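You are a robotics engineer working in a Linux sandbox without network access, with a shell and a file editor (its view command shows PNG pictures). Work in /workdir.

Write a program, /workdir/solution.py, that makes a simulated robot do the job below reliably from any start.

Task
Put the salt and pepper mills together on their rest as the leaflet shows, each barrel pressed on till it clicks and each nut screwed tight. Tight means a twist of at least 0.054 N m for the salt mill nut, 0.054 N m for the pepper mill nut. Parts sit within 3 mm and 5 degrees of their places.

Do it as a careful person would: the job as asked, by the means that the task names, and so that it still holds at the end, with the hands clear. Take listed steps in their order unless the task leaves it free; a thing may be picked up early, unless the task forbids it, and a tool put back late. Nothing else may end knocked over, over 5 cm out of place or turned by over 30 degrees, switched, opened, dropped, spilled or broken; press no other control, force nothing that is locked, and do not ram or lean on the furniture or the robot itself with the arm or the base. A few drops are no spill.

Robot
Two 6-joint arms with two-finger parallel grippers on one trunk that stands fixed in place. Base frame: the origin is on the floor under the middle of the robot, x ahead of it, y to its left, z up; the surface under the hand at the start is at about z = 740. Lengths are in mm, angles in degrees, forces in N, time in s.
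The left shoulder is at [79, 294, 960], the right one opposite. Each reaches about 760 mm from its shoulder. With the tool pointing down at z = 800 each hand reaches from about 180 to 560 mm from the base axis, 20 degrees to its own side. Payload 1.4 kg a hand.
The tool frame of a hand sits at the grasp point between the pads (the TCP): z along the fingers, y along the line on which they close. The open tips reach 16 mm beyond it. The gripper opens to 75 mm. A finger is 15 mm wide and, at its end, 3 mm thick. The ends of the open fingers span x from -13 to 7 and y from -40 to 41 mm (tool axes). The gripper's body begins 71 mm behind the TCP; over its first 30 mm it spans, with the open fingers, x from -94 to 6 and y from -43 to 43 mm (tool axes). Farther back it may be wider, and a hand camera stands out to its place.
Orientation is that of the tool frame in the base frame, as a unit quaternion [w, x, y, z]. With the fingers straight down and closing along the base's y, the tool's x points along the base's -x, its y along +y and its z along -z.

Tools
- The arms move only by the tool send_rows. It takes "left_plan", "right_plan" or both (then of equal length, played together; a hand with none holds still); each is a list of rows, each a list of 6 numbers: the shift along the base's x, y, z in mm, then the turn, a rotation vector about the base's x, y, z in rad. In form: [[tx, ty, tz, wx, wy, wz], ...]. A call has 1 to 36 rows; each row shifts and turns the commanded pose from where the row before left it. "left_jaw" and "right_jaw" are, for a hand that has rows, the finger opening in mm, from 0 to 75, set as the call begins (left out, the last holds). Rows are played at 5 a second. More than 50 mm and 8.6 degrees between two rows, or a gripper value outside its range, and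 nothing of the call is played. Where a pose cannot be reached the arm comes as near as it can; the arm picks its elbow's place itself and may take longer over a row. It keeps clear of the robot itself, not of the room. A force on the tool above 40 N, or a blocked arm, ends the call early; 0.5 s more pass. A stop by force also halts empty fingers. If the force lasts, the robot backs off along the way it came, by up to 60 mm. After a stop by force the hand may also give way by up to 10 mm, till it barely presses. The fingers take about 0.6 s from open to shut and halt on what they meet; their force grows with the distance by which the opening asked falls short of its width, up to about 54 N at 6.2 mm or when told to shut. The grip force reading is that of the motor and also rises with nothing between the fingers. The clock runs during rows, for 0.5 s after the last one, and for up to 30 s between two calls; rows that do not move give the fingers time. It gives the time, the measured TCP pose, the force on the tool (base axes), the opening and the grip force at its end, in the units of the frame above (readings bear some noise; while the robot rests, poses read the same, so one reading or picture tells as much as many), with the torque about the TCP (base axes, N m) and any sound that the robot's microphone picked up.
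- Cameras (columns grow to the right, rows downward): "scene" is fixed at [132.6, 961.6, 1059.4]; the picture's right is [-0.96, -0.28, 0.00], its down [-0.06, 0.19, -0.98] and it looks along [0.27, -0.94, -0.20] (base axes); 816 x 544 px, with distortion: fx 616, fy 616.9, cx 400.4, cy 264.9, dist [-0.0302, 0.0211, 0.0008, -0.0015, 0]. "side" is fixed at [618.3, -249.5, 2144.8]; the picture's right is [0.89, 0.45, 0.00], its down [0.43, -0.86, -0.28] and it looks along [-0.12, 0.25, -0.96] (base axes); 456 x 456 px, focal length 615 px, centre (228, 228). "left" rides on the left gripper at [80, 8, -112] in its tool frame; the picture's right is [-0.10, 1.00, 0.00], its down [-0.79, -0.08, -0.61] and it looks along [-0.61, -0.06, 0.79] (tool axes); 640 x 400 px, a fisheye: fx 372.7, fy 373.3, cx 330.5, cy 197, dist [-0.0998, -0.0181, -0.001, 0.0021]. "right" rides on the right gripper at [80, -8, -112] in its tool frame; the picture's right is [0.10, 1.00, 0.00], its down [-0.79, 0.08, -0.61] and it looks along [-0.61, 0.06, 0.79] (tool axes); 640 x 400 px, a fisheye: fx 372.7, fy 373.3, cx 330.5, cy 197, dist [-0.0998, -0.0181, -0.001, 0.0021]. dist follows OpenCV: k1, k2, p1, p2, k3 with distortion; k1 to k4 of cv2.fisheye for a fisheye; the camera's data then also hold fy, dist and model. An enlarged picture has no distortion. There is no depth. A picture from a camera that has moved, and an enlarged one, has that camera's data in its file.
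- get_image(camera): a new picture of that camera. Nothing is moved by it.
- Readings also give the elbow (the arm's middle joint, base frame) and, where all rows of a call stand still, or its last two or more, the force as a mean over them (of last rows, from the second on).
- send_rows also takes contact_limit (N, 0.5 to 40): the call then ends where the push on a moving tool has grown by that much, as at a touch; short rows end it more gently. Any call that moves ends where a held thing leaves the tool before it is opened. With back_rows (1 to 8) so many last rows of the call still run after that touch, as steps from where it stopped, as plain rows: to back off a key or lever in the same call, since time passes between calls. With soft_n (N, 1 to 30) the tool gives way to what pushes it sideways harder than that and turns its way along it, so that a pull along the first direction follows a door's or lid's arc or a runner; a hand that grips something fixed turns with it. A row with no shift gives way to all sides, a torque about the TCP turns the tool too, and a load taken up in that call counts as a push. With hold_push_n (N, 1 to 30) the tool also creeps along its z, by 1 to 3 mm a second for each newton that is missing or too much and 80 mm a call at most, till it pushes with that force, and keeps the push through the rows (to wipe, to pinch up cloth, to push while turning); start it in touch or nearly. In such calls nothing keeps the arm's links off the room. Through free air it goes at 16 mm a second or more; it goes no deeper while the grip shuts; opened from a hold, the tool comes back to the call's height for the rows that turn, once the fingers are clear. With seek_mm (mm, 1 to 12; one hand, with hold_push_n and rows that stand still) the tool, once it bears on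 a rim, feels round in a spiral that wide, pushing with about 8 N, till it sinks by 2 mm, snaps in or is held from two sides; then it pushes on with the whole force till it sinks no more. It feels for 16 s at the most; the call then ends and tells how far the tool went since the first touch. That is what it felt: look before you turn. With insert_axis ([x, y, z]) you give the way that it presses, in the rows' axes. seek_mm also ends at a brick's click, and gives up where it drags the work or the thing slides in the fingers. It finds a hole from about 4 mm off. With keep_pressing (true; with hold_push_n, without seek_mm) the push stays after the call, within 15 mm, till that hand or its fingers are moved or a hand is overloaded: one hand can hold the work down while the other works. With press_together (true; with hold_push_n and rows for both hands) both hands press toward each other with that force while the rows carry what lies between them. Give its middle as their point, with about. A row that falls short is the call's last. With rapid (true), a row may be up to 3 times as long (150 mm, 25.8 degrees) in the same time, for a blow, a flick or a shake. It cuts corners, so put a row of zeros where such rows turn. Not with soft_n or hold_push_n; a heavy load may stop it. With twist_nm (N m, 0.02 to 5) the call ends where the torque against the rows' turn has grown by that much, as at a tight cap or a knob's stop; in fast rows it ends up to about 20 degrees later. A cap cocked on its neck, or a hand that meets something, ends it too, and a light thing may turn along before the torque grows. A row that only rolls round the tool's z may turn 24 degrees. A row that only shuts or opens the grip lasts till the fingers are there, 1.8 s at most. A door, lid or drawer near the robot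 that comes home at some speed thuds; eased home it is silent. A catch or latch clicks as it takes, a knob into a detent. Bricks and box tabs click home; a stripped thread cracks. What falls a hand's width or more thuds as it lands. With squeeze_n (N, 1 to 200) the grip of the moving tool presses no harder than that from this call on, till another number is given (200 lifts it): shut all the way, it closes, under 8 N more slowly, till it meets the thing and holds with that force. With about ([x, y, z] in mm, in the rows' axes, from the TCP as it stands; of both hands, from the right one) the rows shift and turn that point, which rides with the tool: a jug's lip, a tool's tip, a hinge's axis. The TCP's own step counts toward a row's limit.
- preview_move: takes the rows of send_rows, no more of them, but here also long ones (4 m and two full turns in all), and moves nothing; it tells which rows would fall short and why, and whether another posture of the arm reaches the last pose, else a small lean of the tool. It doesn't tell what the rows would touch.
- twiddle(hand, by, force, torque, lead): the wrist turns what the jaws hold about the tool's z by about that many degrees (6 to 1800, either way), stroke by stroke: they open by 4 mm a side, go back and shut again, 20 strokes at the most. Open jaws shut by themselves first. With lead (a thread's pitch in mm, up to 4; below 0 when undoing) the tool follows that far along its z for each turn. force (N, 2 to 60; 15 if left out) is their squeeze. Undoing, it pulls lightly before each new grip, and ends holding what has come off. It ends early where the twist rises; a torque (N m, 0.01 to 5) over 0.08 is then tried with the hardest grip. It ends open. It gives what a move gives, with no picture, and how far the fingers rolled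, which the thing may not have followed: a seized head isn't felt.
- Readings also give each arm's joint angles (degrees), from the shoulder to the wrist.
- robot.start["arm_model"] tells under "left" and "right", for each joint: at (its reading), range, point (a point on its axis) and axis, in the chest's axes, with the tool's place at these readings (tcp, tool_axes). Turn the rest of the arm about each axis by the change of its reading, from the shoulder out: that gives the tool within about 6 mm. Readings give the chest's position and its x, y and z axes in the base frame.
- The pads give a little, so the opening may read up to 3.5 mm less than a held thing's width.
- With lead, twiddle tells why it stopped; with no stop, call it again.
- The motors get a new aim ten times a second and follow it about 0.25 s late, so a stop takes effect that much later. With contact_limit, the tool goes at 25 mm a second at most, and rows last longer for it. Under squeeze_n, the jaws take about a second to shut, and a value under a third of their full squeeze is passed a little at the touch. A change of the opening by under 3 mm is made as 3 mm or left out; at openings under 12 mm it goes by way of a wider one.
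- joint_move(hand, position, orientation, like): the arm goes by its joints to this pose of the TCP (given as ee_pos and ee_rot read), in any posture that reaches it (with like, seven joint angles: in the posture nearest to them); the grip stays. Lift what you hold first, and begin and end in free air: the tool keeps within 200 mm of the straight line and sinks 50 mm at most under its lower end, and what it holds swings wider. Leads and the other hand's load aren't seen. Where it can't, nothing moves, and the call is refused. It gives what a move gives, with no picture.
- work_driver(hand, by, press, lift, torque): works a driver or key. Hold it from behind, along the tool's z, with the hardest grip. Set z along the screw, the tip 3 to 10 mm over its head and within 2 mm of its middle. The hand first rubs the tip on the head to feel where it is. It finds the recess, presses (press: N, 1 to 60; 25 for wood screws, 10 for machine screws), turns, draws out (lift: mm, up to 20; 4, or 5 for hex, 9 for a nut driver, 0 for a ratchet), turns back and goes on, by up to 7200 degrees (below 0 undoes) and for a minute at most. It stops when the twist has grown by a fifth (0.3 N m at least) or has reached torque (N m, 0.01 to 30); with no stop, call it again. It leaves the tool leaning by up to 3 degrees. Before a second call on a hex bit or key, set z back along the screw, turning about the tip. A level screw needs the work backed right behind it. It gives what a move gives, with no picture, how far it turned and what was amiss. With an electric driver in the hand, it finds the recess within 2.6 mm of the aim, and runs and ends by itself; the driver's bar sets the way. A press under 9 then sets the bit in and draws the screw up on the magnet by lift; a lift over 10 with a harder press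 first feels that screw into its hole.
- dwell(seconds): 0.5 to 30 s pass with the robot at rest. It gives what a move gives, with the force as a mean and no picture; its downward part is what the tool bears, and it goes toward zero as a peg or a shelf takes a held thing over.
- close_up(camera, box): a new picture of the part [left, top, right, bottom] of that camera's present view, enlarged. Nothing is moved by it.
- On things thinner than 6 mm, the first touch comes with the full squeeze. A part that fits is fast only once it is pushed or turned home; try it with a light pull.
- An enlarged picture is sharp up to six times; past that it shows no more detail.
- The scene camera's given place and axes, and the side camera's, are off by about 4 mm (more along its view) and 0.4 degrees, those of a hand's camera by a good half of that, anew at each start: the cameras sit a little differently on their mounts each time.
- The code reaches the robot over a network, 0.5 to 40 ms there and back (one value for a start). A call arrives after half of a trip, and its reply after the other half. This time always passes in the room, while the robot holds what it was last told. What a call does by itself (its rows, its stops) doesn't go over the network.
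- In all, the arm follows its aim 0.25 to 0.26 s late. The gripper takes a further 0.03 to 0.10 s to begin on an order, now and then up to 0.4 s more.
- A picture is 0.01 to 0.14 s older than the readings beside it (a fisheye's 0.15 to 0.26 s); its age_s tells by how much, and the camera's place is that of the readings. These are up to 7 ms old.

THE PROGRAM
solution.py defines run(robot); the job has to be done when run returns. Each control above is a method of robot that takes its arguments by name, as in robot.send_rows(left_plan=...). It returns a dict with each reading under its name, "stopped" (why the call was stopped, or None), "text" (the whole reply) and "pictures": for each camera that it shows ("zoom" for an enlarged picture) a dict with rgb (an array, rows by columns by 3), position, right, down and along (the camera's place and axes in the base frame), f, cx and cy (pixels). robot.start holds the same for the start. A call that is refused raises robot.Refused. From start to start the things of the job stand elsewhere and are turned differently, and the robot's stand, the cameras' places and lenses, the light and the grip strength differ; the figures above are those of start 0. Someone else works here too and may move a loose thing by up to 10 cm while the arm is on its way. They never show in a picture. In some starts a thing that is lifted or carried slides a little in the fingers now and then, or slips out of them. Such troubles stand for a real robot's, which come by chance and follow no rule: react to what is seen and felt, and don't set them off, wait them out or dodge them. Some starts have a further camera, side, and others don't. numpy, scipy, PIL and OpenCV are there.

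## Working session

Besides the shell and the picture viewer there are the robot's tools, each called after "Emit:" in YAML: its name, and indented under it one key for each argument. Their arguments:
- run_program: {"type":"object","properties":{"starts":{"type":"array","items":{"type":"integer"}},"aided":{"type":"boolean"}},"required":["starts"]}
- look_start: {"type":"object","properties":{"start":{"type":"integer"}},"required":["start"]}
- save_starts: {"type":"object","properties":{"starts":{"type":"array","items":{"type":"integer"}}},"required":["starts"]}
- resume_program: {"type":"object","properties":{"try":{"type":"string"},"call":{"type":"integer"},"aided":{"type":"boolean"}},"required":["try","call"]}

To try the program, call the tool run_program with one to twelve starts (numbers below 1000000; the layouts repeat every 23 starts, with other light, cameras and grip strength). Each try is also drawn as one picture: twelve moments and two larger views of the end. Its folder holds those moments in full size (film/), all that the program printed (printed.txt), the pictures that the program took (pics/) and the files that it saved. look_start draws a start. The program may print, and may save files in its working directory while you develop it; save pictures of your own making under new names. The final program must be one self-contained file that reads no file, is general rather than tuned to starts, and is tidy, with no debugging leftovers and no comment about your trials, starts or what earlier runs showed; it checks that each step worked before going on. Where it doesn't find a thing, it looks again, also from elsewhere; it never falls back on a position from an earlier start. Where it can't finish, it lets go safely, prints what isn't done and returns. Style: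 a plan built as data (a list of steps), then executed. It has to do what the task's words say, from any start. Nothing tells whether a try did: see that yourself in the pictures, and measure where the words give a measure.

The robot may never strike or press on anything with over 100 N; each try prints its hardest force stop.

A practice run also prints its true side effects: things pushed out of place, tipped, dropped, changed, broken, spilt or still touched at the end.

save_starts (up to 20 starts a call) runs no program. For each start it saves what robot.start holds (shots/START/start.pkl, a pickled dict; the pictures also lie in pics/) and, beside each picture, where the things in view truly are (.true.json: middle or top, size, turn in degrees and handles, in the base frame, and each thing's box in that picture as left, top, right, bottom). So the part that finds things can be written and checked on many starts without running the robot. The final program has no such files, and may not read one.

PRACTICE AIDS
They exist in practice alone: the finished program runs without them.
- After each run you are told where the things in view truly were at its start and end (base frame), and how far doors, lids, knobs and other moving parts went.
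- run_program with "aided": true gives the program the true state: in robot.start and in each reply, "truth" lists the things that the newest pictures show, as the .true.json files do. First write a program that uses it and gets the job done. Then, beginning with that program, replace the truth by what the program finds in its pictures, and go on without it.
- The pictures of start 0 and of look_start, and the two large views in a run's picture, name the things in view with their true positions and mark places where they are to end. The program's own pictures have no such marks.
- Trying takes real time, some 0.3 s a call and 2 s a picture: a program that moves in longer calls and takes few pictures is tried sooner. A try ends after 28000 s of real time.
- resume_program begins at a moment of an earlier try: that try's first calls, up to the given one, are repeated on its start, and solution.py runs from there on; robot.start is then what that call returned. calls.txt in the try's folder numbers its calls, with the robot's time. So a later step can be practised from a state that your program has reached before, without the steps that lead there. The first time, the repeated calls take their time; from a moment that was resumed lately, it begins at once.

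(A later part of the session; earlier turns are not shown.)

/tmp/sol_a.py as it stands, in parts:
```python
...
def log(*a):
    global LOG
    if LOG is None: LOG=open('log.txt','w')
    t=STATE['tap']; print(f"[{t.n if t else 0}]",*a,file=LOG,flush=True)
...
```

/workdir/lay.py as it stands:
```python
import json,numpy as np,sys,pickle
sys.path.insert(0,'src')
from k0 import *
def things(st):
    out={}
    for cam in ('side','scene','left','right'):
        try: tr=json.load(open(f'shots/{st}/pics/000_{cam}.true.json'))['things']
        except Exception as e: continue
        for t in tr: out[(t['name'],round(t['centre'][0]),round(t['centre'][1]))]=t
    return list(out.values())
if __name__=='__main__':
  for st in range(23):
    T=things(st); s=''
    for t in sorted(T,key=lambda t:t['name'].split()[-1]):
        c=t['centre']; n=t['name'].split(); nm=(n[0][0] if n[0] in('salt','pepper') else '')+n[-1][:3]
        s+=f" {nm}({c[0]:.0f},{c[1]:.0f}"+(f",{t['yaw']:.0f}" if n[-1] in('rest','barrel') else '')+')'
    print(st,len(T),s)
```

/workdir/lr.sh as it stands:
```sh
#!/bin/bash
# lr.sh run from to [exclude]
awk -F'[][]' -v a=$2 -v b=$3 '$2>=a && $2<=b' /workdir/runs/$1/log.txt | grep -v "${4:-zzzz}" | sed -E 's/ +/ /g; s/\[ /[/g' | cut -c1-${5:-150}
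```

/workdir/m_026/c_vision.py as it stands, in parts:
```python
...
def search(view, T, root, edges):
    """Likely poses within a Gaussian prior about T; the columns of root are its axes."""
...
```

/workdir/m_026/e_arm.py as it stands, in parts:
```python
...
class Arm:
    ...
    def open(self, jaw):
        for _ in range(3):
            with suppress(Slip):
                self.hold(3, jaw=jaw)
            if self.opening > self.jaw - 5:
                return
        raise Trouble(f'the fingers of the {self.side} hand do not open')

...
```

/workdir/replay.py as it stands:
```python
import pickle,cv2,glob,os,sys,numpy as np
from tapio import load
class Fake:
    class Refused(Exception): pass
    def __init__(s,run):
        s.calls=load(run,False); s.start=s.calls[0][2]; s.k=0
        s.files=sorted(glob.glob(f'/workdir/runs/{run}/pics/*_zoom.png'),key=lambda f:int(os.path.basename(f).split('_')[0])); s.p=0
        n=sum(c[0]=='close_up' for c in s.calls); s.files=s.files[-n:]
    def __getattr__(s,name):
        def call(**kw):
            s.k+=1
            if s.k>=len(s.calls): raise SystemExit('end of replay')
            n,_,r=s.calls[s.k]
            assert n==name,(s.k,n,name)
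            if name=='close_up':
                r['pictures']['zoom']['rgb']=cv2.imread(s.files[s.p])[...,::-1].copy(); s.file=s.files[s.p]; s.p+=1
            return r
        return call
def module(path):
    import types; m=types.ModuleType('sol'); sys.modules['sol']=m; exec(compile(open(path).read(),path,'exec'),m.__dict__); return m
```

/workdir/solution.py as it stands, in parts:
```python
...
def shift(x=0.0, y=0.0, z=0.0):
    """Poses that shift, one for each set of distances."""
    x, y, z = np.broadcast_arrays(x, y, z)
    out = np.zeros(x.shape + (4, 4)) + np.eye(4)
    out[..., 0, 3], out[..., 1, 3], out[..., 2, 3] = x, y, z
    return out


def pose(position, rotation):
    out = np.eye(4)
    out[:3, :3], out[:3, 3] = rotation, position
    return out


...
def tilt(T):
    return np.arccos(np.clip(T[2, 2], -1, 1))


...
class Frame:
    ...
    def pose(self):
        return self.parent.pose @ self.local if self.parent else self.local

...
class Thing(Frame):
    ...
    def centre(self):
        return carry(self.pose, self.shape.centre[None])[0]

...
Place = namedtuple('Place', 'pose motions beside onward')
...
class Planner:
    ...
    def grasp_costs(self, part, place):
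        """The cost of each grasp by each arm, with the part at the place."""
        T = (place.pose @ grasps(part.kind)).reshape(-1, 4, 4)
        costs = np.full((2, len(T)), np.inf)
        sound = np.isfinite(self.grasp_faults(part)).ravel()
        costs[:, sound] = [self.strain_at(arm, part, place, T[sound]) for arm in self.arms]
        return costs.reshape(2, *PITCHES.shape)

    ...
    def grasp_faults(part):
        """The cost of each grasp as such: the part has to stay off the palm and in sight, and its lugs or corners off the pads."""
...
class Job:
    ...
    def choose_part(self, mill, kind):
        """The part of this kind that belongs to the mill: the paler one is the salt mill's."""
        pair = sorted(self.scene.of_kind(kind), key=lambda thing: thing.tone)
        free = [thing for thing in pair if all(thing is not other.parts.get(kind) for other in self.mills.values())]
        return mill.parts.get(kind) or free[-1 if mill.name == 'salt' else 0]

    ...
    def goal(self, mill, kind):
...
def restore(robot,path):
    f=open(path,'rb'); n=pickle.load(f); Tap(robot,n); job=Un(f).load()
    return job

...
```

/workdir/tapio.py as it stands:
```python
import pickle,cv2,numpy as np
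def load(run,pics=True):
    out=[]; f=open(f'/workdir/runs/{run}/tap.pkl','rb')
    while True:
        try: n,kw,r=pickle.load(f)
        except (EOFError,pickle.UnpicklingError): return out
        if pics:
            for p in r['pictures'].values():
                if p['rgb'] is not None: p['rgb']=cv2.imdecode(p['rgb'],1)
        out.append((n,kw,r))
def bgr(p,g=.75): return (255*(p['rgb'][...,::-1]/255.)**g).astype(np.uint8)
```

```bash
cd /workdir; cat > /tmp/nutmet.py <<'E'
import re,sys,glob
for f in sorted(glob.glob('/workdir/runs/02[36]_start*/log.txt')):
    step=None; out=[]; last=None; moved=[]
    for l in open(f):
        m=re.search(r'===== (\d+) (.*?) clock',l)
        if m: step=m.group(2); moved=[]
        if step and 'fit' in step and 'nut' in step:
            if 'see head' in l and 'MOVED' in l: moved.append(re.search(r'd\[(.*)\]',l).group(1).split()[3:])
            if ' lower ' in l: last=l
            if ' met ' in l: out.append(f"{step.split()[2]} {l.split()[0]} met {float(l.split()[-1]):.1f} {re.search(r'miss (\[.*?\])',last).group(1)} {moved}")
    for o in out: print(f.split('/')[-2],o)
E
python3 /tmp/nutmet.py; cat m/c_vision.py
```

```text
023_start1 salt [825] met 3.8 [0.5 1.5 3.2] []
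023_start10 salt [834] met 4.5 [0.3 1.3 3.3] []
023_start10 pepper [1079] met 5.0 [-0.2 -0.5  3.4] []
023_start11 salt [922] met 4.3 [-0.4 -0.4  3.5] []
023_start11 pepper [1241] met 4.5 [0.1 0.6 3. ] []
023_start12 salt [936] met 4.4 [ 0.6 -0.8  3.2] []
023_start12 pepper [1194] met 4.5 [-0.2  0.6  2.9] []
023_start16 salt [984] met 5.2 [-1.1  1.4  3.3] []
023_start16 salt [1007] met 4.8 [-1.1 -1.1  3.7] []
023_start16 pepper [1376] met -1.2 [-8.1 -5.9  3.2] []
023_start17 salt [853] met 4.3 [0.7 0.3 2.8] []
023_start17 pepper [1120] met 4.7 [-0.1  0.4  3.8] []
023_start20 salt [911] met 4.5 [0.6 0.5 3.5] []
023_start20 pepper [1205] met 4.3 [0.4 0.5 3.2] []
023_start22 salt [850] met 4.0 [0.7 1.  2.8] []
026_start23 salt [899] met 5.0 [-0.5  0.6  3.5] []
026_start23 pepper [1241] met 4.9 [0.6 1.8 3.4] []
026_start25 salt [879] met 4.2 [0.7 0.6 3.4] [['4.8', '-1.5'], ['-6.1', '-4.4']]
026_start25 pepper [1158] met 5.0 [-0.2  0.1  3.1] [['0.5', '0.6'], ['-0.5', '-2.1']]
026_start27 salt [896] met 6.6 [1.7 0.1 3.3] [['-4.5', '-4.2'], ['-1.7', '-2.9']]
026_start27 pepper [1320] met 4.4 [-0.  -0.3  3.4] [['-3.4', '-1.9']]
026_start28 salt [964] met 6.3 [ 2.1 -2.3  2.8] [['6.', '-2.6']]
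026_start30 salt [833] met 7.2 [-0.1 -0.7  3. ] [['-0.4', '4.1'], ['4.1', '-2.4'], ['5.8', '-4.1']]
026_start31 salt [931] met 4.9 [ 0.3 -0.1  3.4] []
026_start32 salt [897] met 6.7 [ 0.7 -1.   3.4] [['-0.2', '-5.']]
026_start32 pepper [1177] met 4.9 [0.7 1.1 3.2] [['1.6', '-3.8'], ['-1.1', '3.2']]
026_start36 salt [879] met 6.8 [ 0.6 -0.4  3.2] [['-3.6', '-3.5'], ['-0.4', '-2.2']]
026_start36 pepper [1254] met 4.7 [-0.5 -1.7  3.5] [['-3.6', '2.4'], ['0.9', '-2.2']]
026_start41 salt [889] met 4.9 [ 0.5 -1.   3.3] [['-4.8', '-4.']]
026_start41 pepper [1141] met 5.0 [-1.5  0.4  3.9] [['-1.1', '4.4'], ['-0.9', '-3.8'], ['0.7', '3.6'], ['0.5', '-3.7']]
026_start42 salt [1149] met 5.4 [-0.5 -0.   2.9] [['-1.9', '4.5'], ['0.7', '-3.8']]
026_start42 pepper [1563] met 4.9 [ 0.8 -0.2  3.4] []
026_start44 salt [822] met 4.8 [-0.7  0.2  2.8] []
026_start44 pepper [1115] met 4.1 [0.1 0.1 2.7] []
from b_shapes import *


# ---------------------------------------------------------------- pictures and model fitting

FINGER_HULLS = [Hull([(x, y, z) for x, z, thick in outline for y in (0, thick)]) for outline in (
    ((5.5, 15, 2.8), (-6.5, 14, 2.8), (6.5, -14, 7), (-27, -14, 5)),
    ((6.5, -14, 7), (-27, -14, 5), (6, -55, 24), (6, -71, 24), (-70, -58, 20), (-70, -71, 24)))]
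PALM_HULL = Hull(box_corners((-94, -45, -101), (6, 45, -70)))
Fit = namedtuple('Fit', 'pose support points surprise information pull')


def hand_hides(eye, points, opening, grow):
    """Which points the hand hides from the eye, all in tool axes."""
    hidden = PALM_HULL.hides(eye, points, grow)
    for mirror, hull in itertools.product(([1, 1, 1], [1, -1, 1]), FINGER_HULLS):
        hidden |= hull.hides(eye * mirror - [0, opening / 2, 0], points * mirror - [0, opening / 2, 0], grow)
    return hidden


def thinned(edges, count):
    return pick_edges(edges, np.linspace(0, len(edges.points) - 1, count).astype(int))


def sample(image, pixels):
    flat = pixels.reshape(-1, 2).astype(np.float32)
    grid = np.resize(flat, (len(flat) // 1024 + 1, 1024, 2))
    values = cv2.remap(image, grid, None, cv2.INTER_LINEAR, borderMode=cv2.BORDER_REPLICATE)
    return values.reshape(-1, image.shape[2])[:len(flat)].reshape(pixels.shape[:-1] + (-1,))


class View:
    """An enlarged picture, with its edges as a field of doubled angles at several scales."""

    def __init__(self, picture):
        self.rgb = picture['rgb']
        self.f, self.centre = picture['f'], np.array([picture['cx'], picture['cy']]) - 0.5
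        self.size = np.array(self.rgb.shape[1::-1])
        self.image = cv2.GaussianBlur((self.rgb.astype(np.float32) / 255 + 0.01) ** 0.7, (0, 0), 0.8)
        gx, gy = (cv2.Sobel(self.image, -1, *order, scale=1 / 8) for order in ((1, 0), (0, 1)))
        doubled = np.dstack([(gx * gx - gy * gy).sum(2), 2 * (gx * gy).sum(2)])
        power = np.hypot(doubled[..., 0], doubled[..., 1])
        self.floor = max(0.009, 3.5 * np.sqrt(np.percentile(power[::4, ::4], 35)))
        self.contrast = np.sqrt(power)
        crest = cv2.Canny((gx * 8000).astype(np.int16), (gy * 8000).astype(np.int16), 16, 16, L2gradient=True) > 0
        self.fields = {'crest': doubled * (crest / (power + self.floor ** 2))[..., None].astype(np.float32)}

    def field(self, level):
        if level not in self.fields:
            pooled = cv2.resize(self.fields['crest'], None, fx=0.5 ** level, fy=0.5 ** level, interpolation=cv2.INTER_AREA)
            pooled = cv2.GaussianBlur(pooled, (0, 0), 0.9) * np.float32(2.4 * 2 ** level)
            self.fields[level] = pooled / np.maximum(np.hypot(pooled[..., :1], pooled[..., 1:]), 1)
        return self.fields[level]

    def project(self, points):
        return points[..., :2] / np.maximum(points[..., 2:], 1) * self.f + self.centre

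    def rays(self, pixels):
        return np.concatenate([(pixels - self.centre) / self.f, np.ones(pixels.shape[:-1] + (1,))], -1)

    def holds(self, pixels, margin=4):
        return ((pixels > margin) & (pixels < self.size - 1 - margin)).all(-1)

    def agreement(self, edges, level):
        """How well the picture bears out each edge sample (camera axes), from 0 to 1, and its pixel."""
        P, T = edges
        pixels = self.project(P)
        tx, ty = T[..., 0] * P[..., 2] - P[..., 0] * T[..., 2], T[..., 1] * P[..., 2] - P[..., 1] * T[..., 2]
        seen = sample(self.field(level), (pixels + 0.5) * 0.5 ** level - 0.5)
        along = np.maximum((seen[..., 0] * (ty * ty - tx * tx) - seen[..., 1] * 2 * tx * ty) / (tx * tx + ty * ty + 1e-9), 0)
        return along ** 2 / (np.hypot(seen[..., 0], seen[..., 1]) + 1e-3), pixels

    def relief(self, edges):
        """How much a short piece round each edge sample stands out, from 0 to 1, and its stroke in the picture."""
        piece = self.project(edges.points[..., None, :] + edges.tangents[..., None, :] * np.linspace(-0.9, 0.9, 4)[:, None])
        stroke = piece[..., -1, :] - piece[..., 0, :]
        a, b = (sample(self.image, piece + unit(stroke)[..., None, ::-1] * [side, -side]).mean(-2) for side in (1.3, -1.3))
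        contrast = np.linalg.norm(a - b, axis=-1) / (np.linalg.norm(a + b, axis=-1) / 2 + 0.3)
        return contrast / (contrast + 0.08), stroke

    def match(self, edges, reach):
        """The nearest edge across each sample: its weight, its offset in pixels, and the sample's plane."""
        P, T = edges
        pixels, plane = self.project(P), unit(np.cross(T, P))
        normal = unit(plane[:, :2])
        tangent = normal[:, ::-1] * [1, -1]
        offsets = np.arange(-int(reach) - 3, int(reach) + 4)
        strip = sample(self.image, pixels[:, None, None] + offsets[:, None, None] * normal[:, None, None]
                       + np.array([-1.5, 0, 1.5])[:, None] * tangent[:, None, None])
        across = ((strip[:, 2:] - strip[:, :-2]).mean(2) ** 2).sum(-1) / 4
        along = ((strip[:, 1:-1, 2] - strip[:, 1:-1, 0]) ** 2).sum(-1) / 9
        quality = across / (across + self.floor ** 2 + 6 * along)
        slope = np.sqrt(across)
        peak = (slope[:, 1:-1] >= slope[:, :-2]) & (slope[:, 1:-1] > slope[:, 2:])
        merit = peak * quality[:, 1:-1] * slope[:, 1:-1] ** 0.3 * np.exp(-0.5 * (offsets[2:-2] / (0.6 * reach)) ** 2)
        i, j = np.arange(len(P)), merit.argmax(1)
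        a, b, c = slope[i, j], slope[i, j + 1], slope[i, j + 2]
        offset = offsets[j + 2] + np.clip(0.5 * (a - c) / np.minimum(a - 2 * b + c, -1e-9), -0.5, 0.5)
        return (merit[i, j] > 0) * quality[i, j + 1] * self.holds(pixels), offset, plane


def normal_motion(view, T, edges, plane):
    """Pixels that each edge sample (in the thing's axes) moves across itself for a twist of the thing."""
    pixels_a_mm = view.f / carry(T, edges.points)[:, 2] / np.linalg.norm(plane[:, :2], axis=1)
    own = plane @ T[:3, :3]
    return np.c_[own, np.cross(edges.points, own)] * pixels_a_mm[:, None]


def twisted(T, twists):
    out = shift(*twists[:, :3].T)
    out[:, :3, :3] = Rotation.from_rotvec(twists[:, 3:]).as_matrix()
    return T @ out


def best_apart(places, scores, gap, count):
    """Indices of the best scores whose places keep at least the gap between them."""
    chosen, free = [], np.ones(len(scores), bool)
    while free.any() and len(chosen) < count:
        chosen.append(np.where(free, scores, -np.inf).argmax())
        free &= np.abs(places - places[chosen[-1]]).max(1) > gap
    return chosen


def search(view, T, root, edges):
    """Likely poses within a Gaussian prior about T; the columns of root are its axes."""
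    seen = moved_edges(T, edges)
    motion = normal_motion(view, T, edges, unit(np.cross(seen.tangents, seen.points))) @ root
    _, spread, axes = np.linalg.svd(motion / np.sqrt(len(motion)), full_matrices=False)
    spread, basis = np.maximum(spread, 1e-3), root @ axes.T
    level = 1
    while level < 5 and np.prod(2 * np.floor(3.5 * spread / 2 ** level) + 1) > 4000:
        level += 1
    places, reach = np.zeros((1, 6)), 3.5 * spread
    for level in range(level, 0, -1):
        steps = np.minimum(np.floor(reach / 2 ** level), 20)
        places = (places[:, None] + grid(*(np.arange(-n, n + 1) * 2 ** level for n in steps))).reshape(-1, 6)
        odds = ((places / spread) ** 2).sum(1)
        places, odds = places[odds < 20], odds[odds < 20]
        agreement, pixels = view.agreement(moved_edges(twisted(T, places / spread @ basis.T), thinned(edges, 100)), level)
        scores = (agreement * view.holds(pixels)).mean(1) - 0.008 * odds
        places = places[best_apart(places, scores, 1.5 * 2 ** level, 5 if level > 1 else 3)]
        reach = np.minimum(3.5 * spread, 2 ** (level - 1))
    return twisted(T, places / spread @ basis.T)


def refine(view, T, prior, root, edges_at):
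    """Gauss-Newton on the edges from the pose T, held to the Gaussian prior."""
    for step, reach in enumerate((4, 4, 3, 2.5, 2, 2)):
        if step in (0, 3):
            edges = edges_at(T)
        if len(edges.points) < 12:
            return None
        weight, offset, plane = view.match(moved_edges(T, edges), reach)
        motion = normal_motion(view, T, edges, plane)
        support = (weight / (1 + (offset / 1.2) ** 4)).mean()
        weight = weight / (1 + (2.5 * offset / reach) ** 2) ** 2 / 0.7 ** 2
        information = motion.T @ (motion * weight[:, None])
        off = to_twist(inverse(prior) @ T)
        pull = motion.T @ (weight * offset) + information @ off
        sigmas = np.linalg.solve(root.T @ information @ root + np.eye(6), root.T @ pull)
        T = prior @ from_twist(root @ sigmas)
    return Fit(T, support, edges.points, sigmas @ sigmas, information, pull)


def fit(view, prior, covariance, edges_at):
    """The best pose of a thing in camera axes, given a prior and its visible edges for any pose."""
    values, vectors = np.linalg.eigh(covariance)
    root = vectors * np.sqrt(np.maximum(values, 1e-12))
    edges = edges_at(prior)
    if len(edges.points) < 12:
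        return None
    fits = [refine(view, T, prior, root, edges_at) for T in search(view, prior, root, edges)]
    return max(filter(None, fits), key=lambda found: found.support - 0.008 * found.surprise, default=None)


class Template:
    """A shape's edges from every direction, to try many poses at once."""

    def __init__(self, shape):
        self.shape = shape
        angles = np.arange(0, 181, 5) * DEG if shape.round else [0.0]
        views = [thinned(shape.edges(shape.centre + 400 * np.array([np.sin(a), 0, np.cos(a)])), 120) for a in angles]
        self.edges = Edges(*(np.array(field, np.float32) for field in zip(*views)))

    def scores(self, view, open_view, poses, level, every):
        """The mean agreement for each pose in camera axes; what the picture cannot show counts a little."""
        which = np.zeros(len(poses), int)
        if self.shape.round:
            eye = unit(inverse(poses)[:, :3, 3] - self.shape.centre)
            which = np.round(np.arccos(eye[:, 2]) / (5 * DEG)).astype(int)
            poses = poses @ spin(2, np.arctan2(eye[:, 1], eye[:, 0]))
        edges = Edges(*(field[:, every // 2::every][which] for field in self.edges))
        agreement, pixels = view.agreement(moved_edges(poses.astype(np.float32), edges), level)
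        cells = np.clip(pixels / 8, 0, np.array(open_view.shape[::-1]) - 1).astype(int)
        return np.where(view.holds(pixels) & open_view[cells[..., 1], cells[..., 0]], agreement, 0.15).mean(1)


def detect(view, camera, open_view, template, resting, spots, floor, count):
    """The best (score, pose) for a shape that lies on the table as resting says.

    spots(step) gives the places to try and floor(places) their heights; open_view marks the 8 px cells that show the table.
    """
    shape, from_base = template.shape, inverse(camera)
    size = np.ptp(shape.corners, axis=0)
    period = shape.period if not shape.round else 2 * np.pi * (abs(resting[2, 2]) < 0.5)
    anywhere = spots(20)
    if not len(anywhere):
        return []
    pixels_a_mm = view.f / np.percentile(carry(from_base, np.c_[anywhere, np.full(len(anywhere), TABLE)])[:, 2], 30)
    level = int(np.clip(np.log2(pixels_a_mm * np.sort(size)[1] / 6), 1, 4))
    step = 1.2 * 2 ** level / pixels_a_mm
    turns = max(1, round(period * size.max() / 2.5 / step))
    turn_step = period / turns
    places = spots(step)
    places = np.c_[np.repeat(places, turns, 0), np.tile(np.arange(turns) * turn_step, len(places))]

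    def poses(at):
        return shift(at[:, 0], at[:, 1], floor(at)) @ spin(2, at[:, 2]) @ resting

    def rate(at, level, every):
        return np.concatenate([template.scores(view, open_view, from_base @ poses(part), level, every)
                               for part in np.array_split(at, len(at) // 8000 + 1)])

    if not len(places):
        return []
    places = places[np.argsort(-rate(places, level, 6))[:1500]]
    places = places[best_apart(places / [step, step, turn_step + 1e-9], rate(places, level, 2), 1.5, 6 * count)]
    around = grid([-1, 0, 1], [-1, 0, 1], [-1, 0, 1] if period else [0])
    for _ in range(level + 1):
        step, turn_step, level = step / 2, turn_step / 2, max(level - 1, 1)
        trials = places[:, None] + around * [step, step, turn_step]
        scores = rate(trials.reshape(-1, 3), level, 1).reshape(len(places), -1)
        places, scores = trials[np.arange(len(places)), scores.argmax(1)], scores.max(1)
    return [(scores[i], poses(places)[i]) for i in best_apart(places[:, :2], scores, size.min() / 2, count)]
```

```bash
cd /workdir; ./lr.sh 026_start30 847 1019 'key \|lower\|see rest' 220 | head -90
```

```text
[847] v288 l see nut 0.19 s10 n159 d[-3.8 0.5 28.4 -2.3 -0.4] MOVED
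[847] TROUBLE the nut is not where it should be
[847] ===== 17 fit the salt mill's head clock 1148 real 2367 cpu 112
[852] v289 l see nut 0.16 s9 n106 d[0.7 2.3 -8. -0.4 0.5] MOVED
[853] v290 l see nut 0.17 s2 n113 d[0.3 1.8 -7.6 -4.7 2.2] MOVED
[855] v291 l see barrel 0.74 s3 n216 d[-0.2 0.1 1. -0.2 -0.1] 
[855] v291 l see head 0.60 s10 n124 d[-1.4 0.2 0.3 -1.5 -0.1] 
[855] v291 l see head 0.65 s3 n87 d[0.1 -0.4 0.4 -0.1 0.1] 
[857] v292 l see barrel 0.76 s4 n228 d[-0.8 -1. 0.9 -0. -0.1] 
[857] v292 l see head 0.59 s5 n130 d[-0.3 -0.5 0.5 -0.2 -0.5] 
[858] v293 inspect nut 0.47 at [794.4 -38.9] -> [('head', 0.39, 1.6)]
[859] v294 inspect nut 0.43 at [832.8 -40.5] -> [('head', 0.4, 1.8)]
[861] v295 l see barrel 0.85 s14 n164 d[2.2 -2.2 -0.8 -0.1 -0.1] 
[861] v295 l see head 0.77 s2 n86 d[-0.1 -0.1 0.4 -0.3 -0.2] 
[861] v295 l see head 0.71 s3 n129 d[0.8 -0.5 -0.2 -0.1 -0.1] 
[863] v296 l see head 0.85 s2 n133 d[-0.5 -0.1 0.3 -0.1 0.5] 
[863] v296 l see holder 0.96 s0 n125 d[-2.6 -0. 0.1 -0.1 -0.1] MOVED
[864] v297 inspect nut 0.51 at [761.9 17.3] -> [('holder', 0.43, 3.1), ('nut', 0.4, 1.7)]
[865] v298 inspect nut 0.47 at [764.2 -59. ] -> [('holder', 0.4, 2.8), ('holder', 0.37, 2.2)]
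[866] v299 inspect nut 0.42 at [733.5 131.7] -> [('holder', 0.54, 4.3), ('holder', 0.47, 3.5)]
[868] v300 l see nut 0.63 s1 n156 d[1.5 -0.6 -0.1 0.1 -0.3] 
[869] v301 inspect nut 0.46 at [744.2 121.6] -> [('holder', 0.39, 2.6)]
[876] v302 l see nut 0.63 s2 n171 d[1.1 0.6 -0.2 -0.5 0.1] 
[877] v303 inspect nut 0.46 at [802.4 96.3] -> [('nut', 0.42, 2.0), ('nut', 0.38, 1.5)]
[882] v305 r see holder 0.91 s0 n123 d[0.2 -0. 0.3 0. -0.2] 
[888] v306 inspect nut 0.43 at [652.4 519.3] -> []
[890] v307 l see nut 0.65 s1 n134 d[1.2 -0. -0.2 -0.2 -0.5] 
[891] v308 inspect nut 0.43 at [609.2 594.2] -> [('nut', 0.42, 1.9)]
[902] v309 r see barrel 0.77 s3 n216 d[0. 0.9 1.2 0.2 -0. ] 
[902] v309 r see head 0.78 s3 n134 d[-0.4 -0.3 0.3 -0.4 -0.2] 
[903] v310 inspect nut 0.49 at [781. -47.9] -> [('holder', 0.44, 3.6), ('holder', 0.44, 3.4)]
[904] v311 inspect nut 0.53 at [802.1 27.8] -> [('holder', 0.51, 4.5), ('holder', 0.5, 4.2), ('nut', 0.37, 1.3)]
[907] v312 l see holder 0.95 s2 n172 d[0.3 -1.3 0.1 -0.2 -0.1] 
[908] v313 inspect nut 0.42 at [755.5 -15.5] -> [('holder', 0.52, 4.3), ('holder', 0.44, 3.3)]
[910] v314 l see holder 0.96 s0 n172 d[0.3 -0.4 -0.1 -0.1 0. ] 
[910] v314 l see nut 0.65 s2 n168 d[0.5 0.3 0.6 0.2 -0.7] 
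[915] v315 r see barrel 0.77 s2 n214 d[0.3 1.2 -0.3 -0.1 -0. ] 
[915] v315 r see head 0.69 s2 n85 d[0.4 0.9 -0.3 -0.4 0.1] 
[915] v315 r see holder 0.93 s9 n172 d[0.4 0.9 -1. -0.3 -0.2] 
[918] v316 l see holder 0.95 s2 n103 d[-0.5 -1.4 1. -0.1 0.1] 
[918] v316 l see nut 0.66 s1 n168 d[0.2 0.3 0.4 0.2 0.1] 
[919] v317 inspect nut 0.46 at [825.7 86.1] -> [('holder', 0.4, 2.7), ('nut', 0.4, 1.7), ('nut', 0.37, 1.4)]
[924] v318 r see holder 0.92 s3 n108 d[-0.3 1.2 -0.2 -0.2 -0.2] 
[931] v319 l see nut 0.64 s0 n143 d[0.3 -0.2 0.5 -0.3 -0.3] 
[938] TROUBLE no free path is found for the right arm
[938] ===== 19 fit the salt mill's nut clock 1408 real 2767 cpu 188
[941] v320 r see nut 0.20 s8 n114 d[-1.1 1.3 -9.5 -0.1 -1.6] MOVED
[942] v321 r see nut 0.19 s2 n105 d[-0.9 1.7 -11.6 4.1 1.9] MOVED
[944] v322 r see barrel 0.78 s2 n221 d[0.1 -0.4 0.7 0. 0.1] 
[944] v322 r see head 0.70 s6 n133 d[-0.5 -0.7 0.3 0.1 -0.7] 
[944] v322 r see nut 0.63 s9 n168 d[2.1 3.5 -0.9 -0.1 -0.1] 
[947] v323 l see barrel 0.77 s3 n216 d[-0.9 -0.6 0.5 0.1 -0.1] 
[947] v323 l see head 0.61 s2 n127 d[-0.6 -0.2 0.5 -0.1 -0.3] 
[948] v324 inspect nut 0.44 at [795. -39.4] -> [('head', 0.38, 1.5)]
[949] v325 inspect nut 0.43 at [832. -40.8] -> [('head', 0.4, 1.8)]
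[951] v326 l see barrel 0.82 s12 n169 d[1.6 -1.7 -1.4 0. -0. ] 
[951] v326 l see head 0.78 s2 n88 d[-0.3 0.2 0.5 -0.3 -0.1] 
[951] v326 l see head 0.71 s1 n128 d[0.6 -0.6 -0.4 -0. -0. ] 
[953] v327 l see head 0.86 s1 n129 d[0.2 -0. 0.2 0. 0.3] 
[953] v327 l see holder 0.96 s0 n125 d[0.2 -0.1 -0. 0.1 0. ] 
[954] v328 inspect nut 0.51 at [759.4 17.4] -> [('holder', 0.44, 3.2), ('nut', 0.4, 1.8)]
[955] v329 inspect nut 0.46 at [763.7 -59.4] -> [('holder', 0.41, 2.9), ('holder', 0.39, 2.5)]
[957] v330 l see nut 0.59 s1 n162 d[1.8 -0.8 -0.7 -0.5 -0.3] 
[958] v331 inspect nut 0.45 at [744.1 121.6] -> [('holder', 0.39, 2.6)]
[965] v332 l see nut 0.64 s2 n155 d[1.2 1. -0.7 -0.4 0. ] 
[966] v333 inspect nut 0.45 at [816.6 90.5] -> [('nut', 0.42, 2.0), ('nut', 0.39, 1.7), ('nut', 0.39, 1.7)]
[967] v334 inspect nut 0.42 at [823.5 124.8] -> [('holder', 0.38, 2.4), ('nut', 0.36, 1.3)]
[972] v336 r see holder 0.93 s2 n121 d[-0.2 1.3 0.4 0. -0. ] 
[974] v337 r see holder 0.96 s1 n108 d[0.7 0.6 1.2 0.1 -0.1] 
[979] v338 l see nut 0.67 s0 n124 d[0. -0.1 0.1 -0.2 -0.3] 
[980] v339 inspect nut 0.43 at [609.5 594.9] -> [('nut', 0.38, 1.4)]
[991] v340 r see barrel 0.77 s2 n209 d[0. 0.6 1. 0.1 -0.1] 
[991] v340 r see head 0.76 s1 n131 d[-0.4 -0.1 0.3 -0.3 -0.1] 
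[992] v341 inspect nut 0.53 at [801.6 27.5] -> [('holder', 0.49, 4.3), ('holder', 0.5, 4.3), ('nut', 0.41, 1.9)]
[993] v342 inspect nut 0.48 at [781.7 -48.3] -> [('holder', 0.43, 3.4), ('holder', 0.44, 3.4)]
[996] v343 l see holder 0.95 s1 n172 d[0.5 -0.6 -0.3 -0. 0.1] 
[998] v344 l see holder 0.96 s0 n172 d[0. -0.7 -0.1 -0. 0.1] 
[998] v344 l see nut 0.61 s1 n166 d[0. -0.1 0.1 0.2 -0.6] 
[1003] v345 r see barrel 0.76 s2 n211 d[0.1 1.4 0.1 0. -0.1] 
[1003] v345 r see holder 0.92 s7 n172 d[0.6 0.8 -1. -0.2 -0.1] 
[1006] v346 l see nut 0.67 s0 n161 d[0. -0.3 0.4 0.1 0.2] 
[1007] v347 inspect nut 0.47 at [824.9 87. ] -> [('nut', 0.42, 2.0)]
[1007] v347 l see nut 0.44 s1 n163 d[-0.9 0.5 1.8 0.1 0.2] 
[1007] TROUBLE no way is found to bring the nut to its place
[1008] TROUBLE no way is found to bring the nut to its place
[1009] TROUBLE no way is found to bring the nut to its place
[1010] TROUBLE no way is found to bring the nut to its place
[1011] TROUBLE no way is found to bring the nut to its place
[1012] TROUBLE no way is found to bring the nut to its place
[1013] TROUBLE no way is found to bring the nut to its place
```

```bash
cd /workdir; ./lr.sh 026_start31 1270 1310 'key \|lower\|see rest' 260 | head -40; grep -h "THINGS\|things" runs/026_start31/log.txt | head -3 | cut -c1-1500; cat dev.py
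```

```text
[1271] turned sq 33 by 59 Mz 210 20 [2.9 -1.5 -3.6] 
[1273] v375 l see nut 0.55 s0 n166 d[0.4 -0.2 -0.5 0. -0. ] 
[1282] turned sq 33 by 59 Mz 230 20 [3.1 -1.9 -4.6] 
[1284] v376 l see nut 0.55 s0 n163 d[0.5 -0.2 -0.4 -0.2 -0.3] 
[1291] v377 r see head 0.75 s3 n115 d[-0.8 0.6 0.9 0.4 -0. ] 
[1291] SEATED salt nut [-0.4 0.2 1.2] tilt 0.8 TRUE foot(483.0,85.0,767.0 y-23.0 t0) shaft(483.0,85.0,829.0 y-114.0 t0) ring(484.0,85.0,780.0 y-22.0 t0) head(483.0,85.0,878.0 y163.0 t0) sleeve(484.0,86.0,792.0 y-142.0 t0) collar(483.0,85.0,859.0 y107.0 t0) bar
[1291] ===== 22 fit the pepper mill's nut clock 1849 real 4039 cpu 129
[1291] TROUBLE no way is found to bring the nut to its place
[1292] TROUBLE no way is found to bring the nut to its place
[1293] TROUBLE no way is found to bring the nut to its place
[1294] TROUBLE no way is found to bring the nut to its place
[1295] TROUBLE no way is found to bring the nut to its place
[1296] TROUBLE no way is found to bring the nut to its place
[1297] TROUBLE no way is found to bring the nut to its place
[1298] TROUBLE no way is found to bring the nut to its place
[1299] TROUBLE no way is found to bring the nut to its place
[1300] TROUBLE no way is found to bring the nut to its place
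[1301] TROUBLE no way is found to bring the nut to its place
[1302] TROUBLE no way is found to bring the nut to its place
[1303] TROUBLE no way is found to bring the nut to its place
[1304] TROUBLE no way is found to bring the nut to its place
[1304] END no way is found to bring the nut to its place
[1304] ===== 26 take the hands away clock 1918 real 4147 cpu 185
# ---- development harness (never part of the final program)
import pickle, time, sys, io, os, traceback
np.set_printoptions(precision=1,suppress=True,linewidth=220)
T0=time.time(); LOG=None; STATE=dict(view=None,n=0,im=None,tap=None)
def log(*a):
    global LOG
    if LOG is None: LOG=open('log.txt','w')
    t=STATE['tap']; print(f"[{t.n if t else 0}]",*a,file=LOG,flush=True)
class Tap:
    def __init__(s,robot,n=0):
        s.robot=robot; s.start=robot.start; s.Refused=robot.Refused; s.f=open('tap.pkl','wb'); s.n=n; s.t={}; STATE['tap']=s; s.clock=0
        s.put('start',{},robot.start)
    def put(s,name,kw,r):
        r=dict(r); r['pictures']={k:dict(v,rgb=None) for k,v in r.get('pictures',{}).items()}
        pickle.dump((name,kw,r),s.f); s.f.flush()
    def __getattr__(s,name):
        def call(**kw):
            t=time.time(); r=getattr(s.robot,name)(**kw); s.n+=1; a=s.t.setdefault(name,[0,0]); a[0]+=1; a[1]+=round(time.time()-t,1)
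            s.put(name,kw,r); s.clock=r.get('clock',s.clock)
            if r.get('truth'): STATE['truth']=r['truth']
            extra=[l for l in r['text'].split('\n') if re.search('sound|click|thud|crack|leant|reach|slid|left the|heard',l)]
            if r['stopped'] or (extra and name!='preview_move'): log('!!',name,r['stopped'],' | '.join(extra)[:300])
            return r
        return call
def canvas(view):
    if STATE['view'] is not view:
        STATE['view']=view; STATE['n']+=1; STATE['im']=(255*(view.rgb[...,::-1]/255.)**.7).astype(np.uint8).copy(); STATE['row']=0
    return STATE['im']
def draw(view,T,points,col,text=None):
    im=canvas(view)
    for u in view.project(carry(T,points)): im[max(0,min(639,int(u[1]+.5))):int(u[1]+2.5),max(0,int(u[0]+.5)):int(u[0]+2.5)]=col
    if text: STATE['row']+=1; cv2.putText(im,text,(4,640-20*STATE['row']+10),0,.65,(0,255,255),2)
    os.makedirs('v',exist_ok=True); cv2.imwrite(f"v/{STATE['n']:03d}.jpg",im,[cv2.IMWRITE_JPEG_QUALITY,85])
def tw(x): return np.r_[x[:3],np.degrees(x[3:])]
def truth(near,radius=45):
    t=STATE.get('truth') or []
    if isinstance(t,dict): t=t.get('things',[])
    return ' '.join(f"{x['name'].split()[-1]}({x['centre'][0]},{x['centre'][1]},{x['centre'][2]} y{x['yaw']} t{x['tilt']})" for x in t if 'centre' in x and np.hypot(*(np.array(x['centre'][:2])-near[:2]))<radius)
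def note(tag,*a):
    if tag=='TROUBLE': STATE['troubles']=STATE.get('troubles',0)+1
    if tag=='observe':
        arm,view,thing,F,moved=a; d=step_between(thing.pose,arm.camera.pose@F.pose)
        draw(view,F.pose,F.points,(0,255,0) if F.support>.3 else (0,0,255),f'{thing.kind} {F.support:.2f}')
        log(f"v{STATE['n']} {arm.side[0]} see {thing.kind} {F.support:.2f} s{F.surprise:.0f} n{len(F.points)} d{tw(d)[:5]}",'MOVED' if moved else '')
    elif tag=='key':
        view,thing,T,votes=a; draw(view,T,thing.shape.key_edges(inverse(T)[:3,3],thing.key).points,(255,0,255))
        v=np.roll(votes,-votes.argmax()); log(f"    key {thing.key/DEG:.1f} now {votes.argmax()*.5:.1f} peak {votes.max():.0f} next {v[16:-16].max():.0f} world {heading(thing.keyed_pose)/DEG:.1f}")
    elif tag=='inspect':
        hint,best,close=a; canvas(close); draw(close,np.eye(4),np.zeros((0,3)),0,f'hint {hint.kind} {hint.support:.2f}')
        log(f"v{STATE['n']} inspect {hint.kind} {hint.support:.2f} at {hint.pose[:2,3]} ->",[(b.kind,round(float(b.support),2),round(float(b.evidence),1)) for b in best[:3]])
    elif tag=='things':
        for t in sorted(a[0].scene.things,key=lambda t:t.kind): log('THING',t.kind,t.centre,f'key {heading(t.keyed_pose)/DEG:.0f} sup',np.round(t.supports,2).tolist(),f'tone {t.tone:.2f}',np.round(t.tones,2).tolist())
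        for arm in a[0].arms: log(arm.side,*(arm.hand.errors/Hand.UNITS)[:2],arm.camera.local[:3,3])
        cv2.imwrite('busy.png',cv2.resize(np.clip(a[0].scene.busy.reshape(66,-1)*2500,0,255).astype(np.uint8)[::-1,::-1],None,fx=5,fy=5,interpolation=0))
    elif tag=='plan':
        part,arm,g,c1,c=a; log(f'PLAN {part.kind} at {part.centre} {arm.side} pitch {PITCHES[tuple(g)]/DEG:.0f} bearing {BEARINGS[tuple(g)]/DEG:.0f} pick {c1:.1f} total {c:.1f}')
    elif tag=='grip':
        arm,part=a; log('grip',part.kind,arm.opening,'force',arm.wrench[:3],'pads on part',carry(inverse(part.pose)@arm.hand.pose,GRIP_POINT[None])[0])
    elif tag=='lower':
        arm,h,T,push=a; log(f'  lower {h:.1f} p{push:.0f} miss',arm.miss(T,arm.held.local[:3,3]),'F',arm.wrench[:3])
    elif tag=='line_up':
        arm,T,part=a; log('line_up miss',arm.miss(T,part.local[:3,3]),'turn',tw(step_between(T,arm.hand.pose))[3:])
    elif tag=='wiggle': log('  wiggle',f'{a[1]:.1f} -> {a[2]:.1f}',a[0].wrench[:3])
    elif tag=='stroke': c=a[0]; log(f'STROKE hold {c[0].side} pitch {np.degrees(np.arccos(-c[1][2,2])):.0f} turn pitch {np.degrees(np.arccos(-c[3][2,2])):.0f} angle {c[4]/DEG:.0f} merit {a[1]:.0f}')
    elif tag=='watch':
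        idle,cost,T,point,arm=a; s1=point-(T@idle.camera.local)[:3,3]; s2=point-arm.camera.pose[:3,3]
        log(f'WATCH cost {cost:.1f} dist {np.linalg.norm(s1):.0f} from vertical {np.degrees(np.arccos(-unit(s1)[2])):.0f} own {np.degrees(np.arccos(-unit(s2)[2])):.0f} apart {np.degrees(np.arccos(unit(s1)@unit(s2))):.0f}')
    elif tag=='step':
        job,step,tries=a; k=PLAN.index(step)
        if not tries: checkpoint(job,k)
        if not tries or STATE.get('k')!=k: log('=====',k,step.words,f'clock {STATE["tap"].clock:.0f} real {time.time()-T0:.0f} cpu {time.process_time():.0f}')
        STATE['k']=k
        if time.time()-T0>STATE.get('limit',1e9): raise Hopeless('time is up')
    elif tag=='met': log('met',a[1])
    elif tag=='seated':
        job,mill,part=a; log('SEATED',mill.name,part.kind,tw(to_twist(inverse(job.seat_pose(mill,part.kind))@part.pose))[:3],f'tilt {tilt(part.pose)/DEG:.1f}','TRUE',truth(part.centre))
    else: log(tag,*a)
class Pk(pickle.Pickler):
    def persistent_id(s,o):
        if isinstance(o,Tap): return ('tap',)
        if o is STATE['tap'].Refused: return ('refused',)
        if o is Trouble: return ('cls','Trouble')
        if isinstance(o,type) and globals().get(o.__name__) is o and o.__name__ in ('Job','Mill','Scene','Belief','Thing','Frame','Hand','Arm','Planner','Place'): return ('cls',o.__name__)
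        if isinstance(o,(Hull,Lathe)): return ('shape',[k for k,v in SHAPES.items() if v is o][0])
class Un(pickle.Unpickler):
    def persistent_load(s,p): return STATE['tap'].Refused if p[0]=='refused' else STATE['tap'] if p[0]=='tap' else globals()[p[1]] if p[0]=='cls' else SHAPES[p[1]]
def checkpoint(job,name):
    for arm in job.arms: arm.reply=dict(arm.reply,pictures={})
    with open(f'ck_{name}.pkl','wb') as f: pickle.dump(STATE['tap'].n,f); Pk(f).dump(job)
def restore(robot,path):
    f=open(path,'rb'); n=pickle.load(f); Tap(robot,n); job=Un(f).load()
    return job
```

```bash
cd /workdir; cat x5.py; cat build.py; sed -n 1,200p mock.py; cat mk.sh
```

```text
def run(robot):
    STATE['limit']=LAST
    if RESUME: job=restore(robot,f'/workdir/runs/{RESUME[0]}/ck_{RESUME[1]}.pkl')
    else: job=Job(Tap(robot))
    try:
        reason=job.work(PLAN)
        log('END',reason); print('FAIL' if reason else 'DONE',STATE['k'],reason)
        if reason: STATE['limit']=1e9; job.scene.lost.clear(); job.work(PLAN[-1:])
    except Exception as e:
        log(traceback.format_exc()[-1200:]); print('CRASH',STATE['k'],repr(e))
    print(f'real {time.time()-T0:.0f}',STATE['tap'].n,'calls; troubles',STATE.get('troubles',0))
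import sys,glob,re
# usage: build.py final | build.py driver.py LAST [run step]
src=''
for f in sorted(glob.glob('/workdir/m/[a-z]_*.py')):
    src+=re.sub(r'^from [a-z]_\w+ import \*\n','',open(f).read(),flags=re.M)
if sys.argv[1]=='final':
    src=re.sub(r'^ *note\(.*\)\n','',src,flags=re.M)
else:
    R=(sys.argv[3],int(sys.argv[4])) if len(sys.argv)>3 else None
    src+='\n'+open('/workdir/dev.py').read()+f'\nLAST={sys.argv[2]}\nRESUME={R!r}\n'+open('/workdir/'+sys.argv[1]).read()
    if R:
        import pickle; print('resume at call',pickle.load(open(f'/workdir/runs/{R[0]}/ck_{R[1]}.pkl','rb')))
open('/workdir/solution.py','w').write(src); compile(src,'solution.py','exec'); print(len(src.split('\n')),'lines')
# kinematic dry run of the plan on the true layouts: no pictures, no contacts
import sys,os,pickle,time,numpy as np
from replay import module
from lay import things
m=module(os.environ.get('SOL','/workdir/solution.py'))
from scipy.spatial.transform import Rotation
class Mock:
    class Refused(Exception): pass
    def __init__(s,st):
        s.start=pickle.load(open(f'/workdir/shots/{st}/start.pkl','rb')); s.r=dict(s.start,stopped=None,text='heard: snap',pictures={}); s.rows=0; s.calls=0
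        s.T={side:m.forward(side,m.joint_readings(side,s.start)) for side in m.SIDES}; s.width=20
    def send_rows(s,**kw):
        s.calls+=1
        for side in m.SIDES:
            if f'{side}_plan' not in kw: continue
            k=3 if kw.get('rapid') else 1
            for row in kw[f'{side}_plan']:
                s.rows+=1
                if np.linalg.norm(row[:3])>50*k or np.linalg.norm(row[3:])>.15*k: raise s.Refused(str(row))
                s.T[side]=m.pose(s.T[side][:3,3]+row[:3],Rotation.from_rotvec(row[3:]).as_matrix()@s.T[side][:3,:3])
            T=s.T[side]; q,room=m.joints_for(side,T)
            s.r=dict(s.r); s.r[f'{side}_joint angles']=np.insert(np.degrees(q),2,0); s.r[f'{side}_ee_pos']=T[:3,3]; s.r[f'{side}_ee_rot']=np.roll(Rotation.from_matrix(T[:3,:3]).as_quat(),1)
            if f'{side}_jaw' in kw: s.r[f'{side}_opening']=kw[f'{side}_jaw'] or (51 if getattr(s,'wide',0)==side and kw['squeeze_n']==32 else s.width)
            if f'{side}_jaw' in kw: s.r[f'{side}_moment']=[0,0,0.2*(kw[f'{side}_jaw']==0)]
        return s.r
def setup(st,quiet=True):
    robot=Mock(st); job=m.Job(robot); sc=job.scene; T=things(st); rng=np.random.default_rng(st)
    sc.look=lambda arm,*t,**k:[m.THERE]*len(t)
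    for t in T:
        kind=t['name'].split()[-1]
        if kind not in m.SHAPES: continue
        c=t['centre']; P=m.shift(c[0],c[1],740)@m.spin(2,np.radians(t['yaw']))@m.SHAPES[kind].restings[kind=='barrel']
        if kind=='shaft': P=m.shift(c[0],c[1],753)
        x=sc.add(kind,None,P,m.lying(P,1,1),m.lying(P,8,6)); x.tones=[(float('salt' in t['name']),1)]
    a,b=[x.pose[:3,3] for x in sc.of_kind('shaft')]
    h=sc.add('holder',None,m.shift(*((a+b)/2-[0,0,13]))@m.spin(2,np.arctan2(*(a-b)[1::-1])),m.spread(1,1,1,1,1,1),m.spread(1,1,1,1,1,1))
    for x in sc.of_kind('shaft'): x.hang_on(h)
    for kind in m.PARTS:
        while len(sc.of_kind(kind))<2:
            p=np.r_[rng.uniform(300,650),rng.uniform(-350,350),740]
            if np.linalg.norm(m.skins(sc.things)[:,:2]-p[:2],axis=1).min()>50:
                x=sc.add(kind,None,m.shift(*p)@m.SHAPES[kind].restings[kind=='barrel'],m.spread(1,1,1,1,1,1),m.spread(1,1,1,1,1,1)); x.tones=[(0.5,1)]
    sc.busy[:]=0; job.planner.take_stock(); sc.sorting=False
    g=m.Job.grip
    def grip(arm,part): robot.width=m.PARTS[part.kind].width-1; return g(job,arm,part)
    job.grip=grip; job.leave=lambda arm,mill,h:m.Job.leave(job,arm,mill,4.5 if arm.held.kind=='nut' else h)
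    return robot,job
if __name__=='__main__':
    for st in map(int,sys.argv[1].split(',')):
        robot,job=setup(st); out=[]; t0=time.time()
        def note(tag,*a):
            if tag=='plan': out.append(f'{a[0].kind[:3]}:{a[1].side[0]}{m.PITCHES[tuple(a[2])]/m.DEG:.0f}/{a[4]:.0f}')
            if tag=='place' and not a[1]: out.append('STOP')
            if tag=='stroke': c=a[0]; out.append(f'[hold {c[0].side[0]}{np.degrees(np.arccos(-c[1][2,2])):.0f} turn {np.degrees(np.arccos(-c[3][2,2])):.0f} {c[4]/m.DEG:.0f} m{a[1]:.0f}]')
            if tag=='watch':
                idle,cost,T,point,arm=a; s1=point-(T@idle.camera.local)[:3,3]; s2=point-arm.camera.pose[:3,3]; out.append(f'w{cost:.0f},{np.degrees(np.arccos(m.unit(s1)@m.unit(s2))):.0f}')
            if tag=='step' and 'press' in a[1].words: robot.width=50
            if tag=='step' and ('screw' in a[1].words or 'tighten' in a[1].words): robot.width=19
            if tag=='stroke' and a[0][4]<1.1 and not m.STATE.get('x'): robot.wide=a[0][0].side
            if tag=='turned':
                for mill in job.mills.values():
                    if 'nut' in mill.parts and not mill.snug: mill.parts['nut'].local[2,3]-=1
            if tag=='seated': robot.wide=None
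            if tag=='TROUBLE':
                out.append(f'<<{a[0]}>>')
                if len(sys.argv)>2: import traceback; traceback.print_exc()
        m.note=note; m.experiment=lambda *a:None
        r=job.work(m.PLAN[3:])
        if r: out.append('FAIL '+r)
        print(st,f'{time.time()-t0:.0f}s {robot.calls}c',' '.join(out),flush=True)
#!/bin/bash
(OMP_NUM_THREADS=1 python3 mock.py ${1:-0,1,2,3,4,5,6,7,8,9,10,11} > /tmp/a.txt 2>&1 &  OMP_NUM_THREADS=1 python3 mock.py ${2:-12,13,14,15,16,17,18,19,20,21,22} > /tmp/b.txt 2>&1; wait); cat /tmp/a.txt /tmp/b.txt | python3 -c "
import sys,re
for l in sys.stdin:
    l=re.sub(r' \w+:[lr]-?\d+/[0-6](?!\d)(?! STOP)','',l.rstrip()); l=re.sub(r'(<<[^>]*>>)(.*?\1)+',r'\1*',l); l=re.sub(r' w\d,\d+',str(),l); print(l[:330])"
```

```bash
cd /workdir; cat > ck.py <<'E'
# load a checkpoint offline: m,job=load('026_start31',22)
import sys,os,pickle,numpy as np
from replay import module
m=module(os.environ.get('SOL','/workdir/solution.py'))
class Dummy:
    class Refused(Exception): pass
    start={'pictures':{}}
def load(run,k):
    cwd=os.getcwd(); os.makedirs('/tmp/ckw',exist_ok=True); os.chdir('/tmp/ckw')
    job=m.restore(Dummy(),f'/workdir/runs/{run}/ck_{k}.pkl'); os.chdir(cwd); m.note=lambda *a:None
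    return job
def show(job):
    for t in job.scene.things: print(t.kind,t.centre.round(),round(m.tilt(t.pose)/m.DEG))
E
cat > /tmp/t1.py <<'E'
from ck import *
job=load('026_start31',22); show(job)
mill=job.mills['pepper']; part=job.choose_part(mill,'nut'); goal=job.goal(mill,'nut'); P=job.planner
origin=m.Place(part.keyed_pose,[m.shift(z=m.HOVER)],[],None)
first=P.grasp_costs(part,origin)+P.grasp_faults(part)
print('first',np.isfinite(first).sum((1,2)),first.min((1,2)))
g=P.grasp_costs(part,goal); print('goal',np.isfinite(g).sum((1,2)),g.min((1,2)))
print([ (a.side,a.parked,a.hand.pose[:3,3].round()) for a in job.arms])
E
OMP_NUM_THREADS=1 python3 - < /tmp/t1.py; grep "THING nut" runs/026_start31/log.txt | cut -c1-200
```

```text
rest [469.  35. 750.] 0
barrel [479. -15. 815.] 0
foot [479.  85. 767.] 0
nut [478.  85. 906.] 1
holder [636. -94. 749.] 0
shaft [478.  85. 828.] 0
shaft [479. -14. 829.] 0
sleeve [479.  85. 792.] 0
collar [480. -15. 860.] 0
ring [479. -15. 780.] 0
sleeve [479. -15. 792.] 0
collar [479.  85. 860.] 0
head [478. -15. 879.] 1
barrel [479.  85. 815.] 0
ring [479.  85. 780.] 0
nut [838. 360. 749.] 0
head [478.  86. 876.] 2
foot [479. -15. 767.] 0
first [0 0] [inf inf]
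goal [167 128] [0.2 0.5]
[('right', False, array([422.,  83., 864.])), ('left', True, array([255., 369., 989.]))]
[89] THING nut [ 344.5 -177.4  749. ] key -0 sup [0.58, 0.47, 0.64] tone -0.20 [[-0.27, 0.45], [-0.78, 0.05], [-0.07, 0.48]]
[89] THING nut [839.2 324.5 749. ] key 0 sup [0.54] tone -0.45 [[-0.45, 2.52]]
[89] THING nut [839.3 359.6 748.9] key -0 sup [0.66] tone -2.62 [[-2.62, 2.55]]
```

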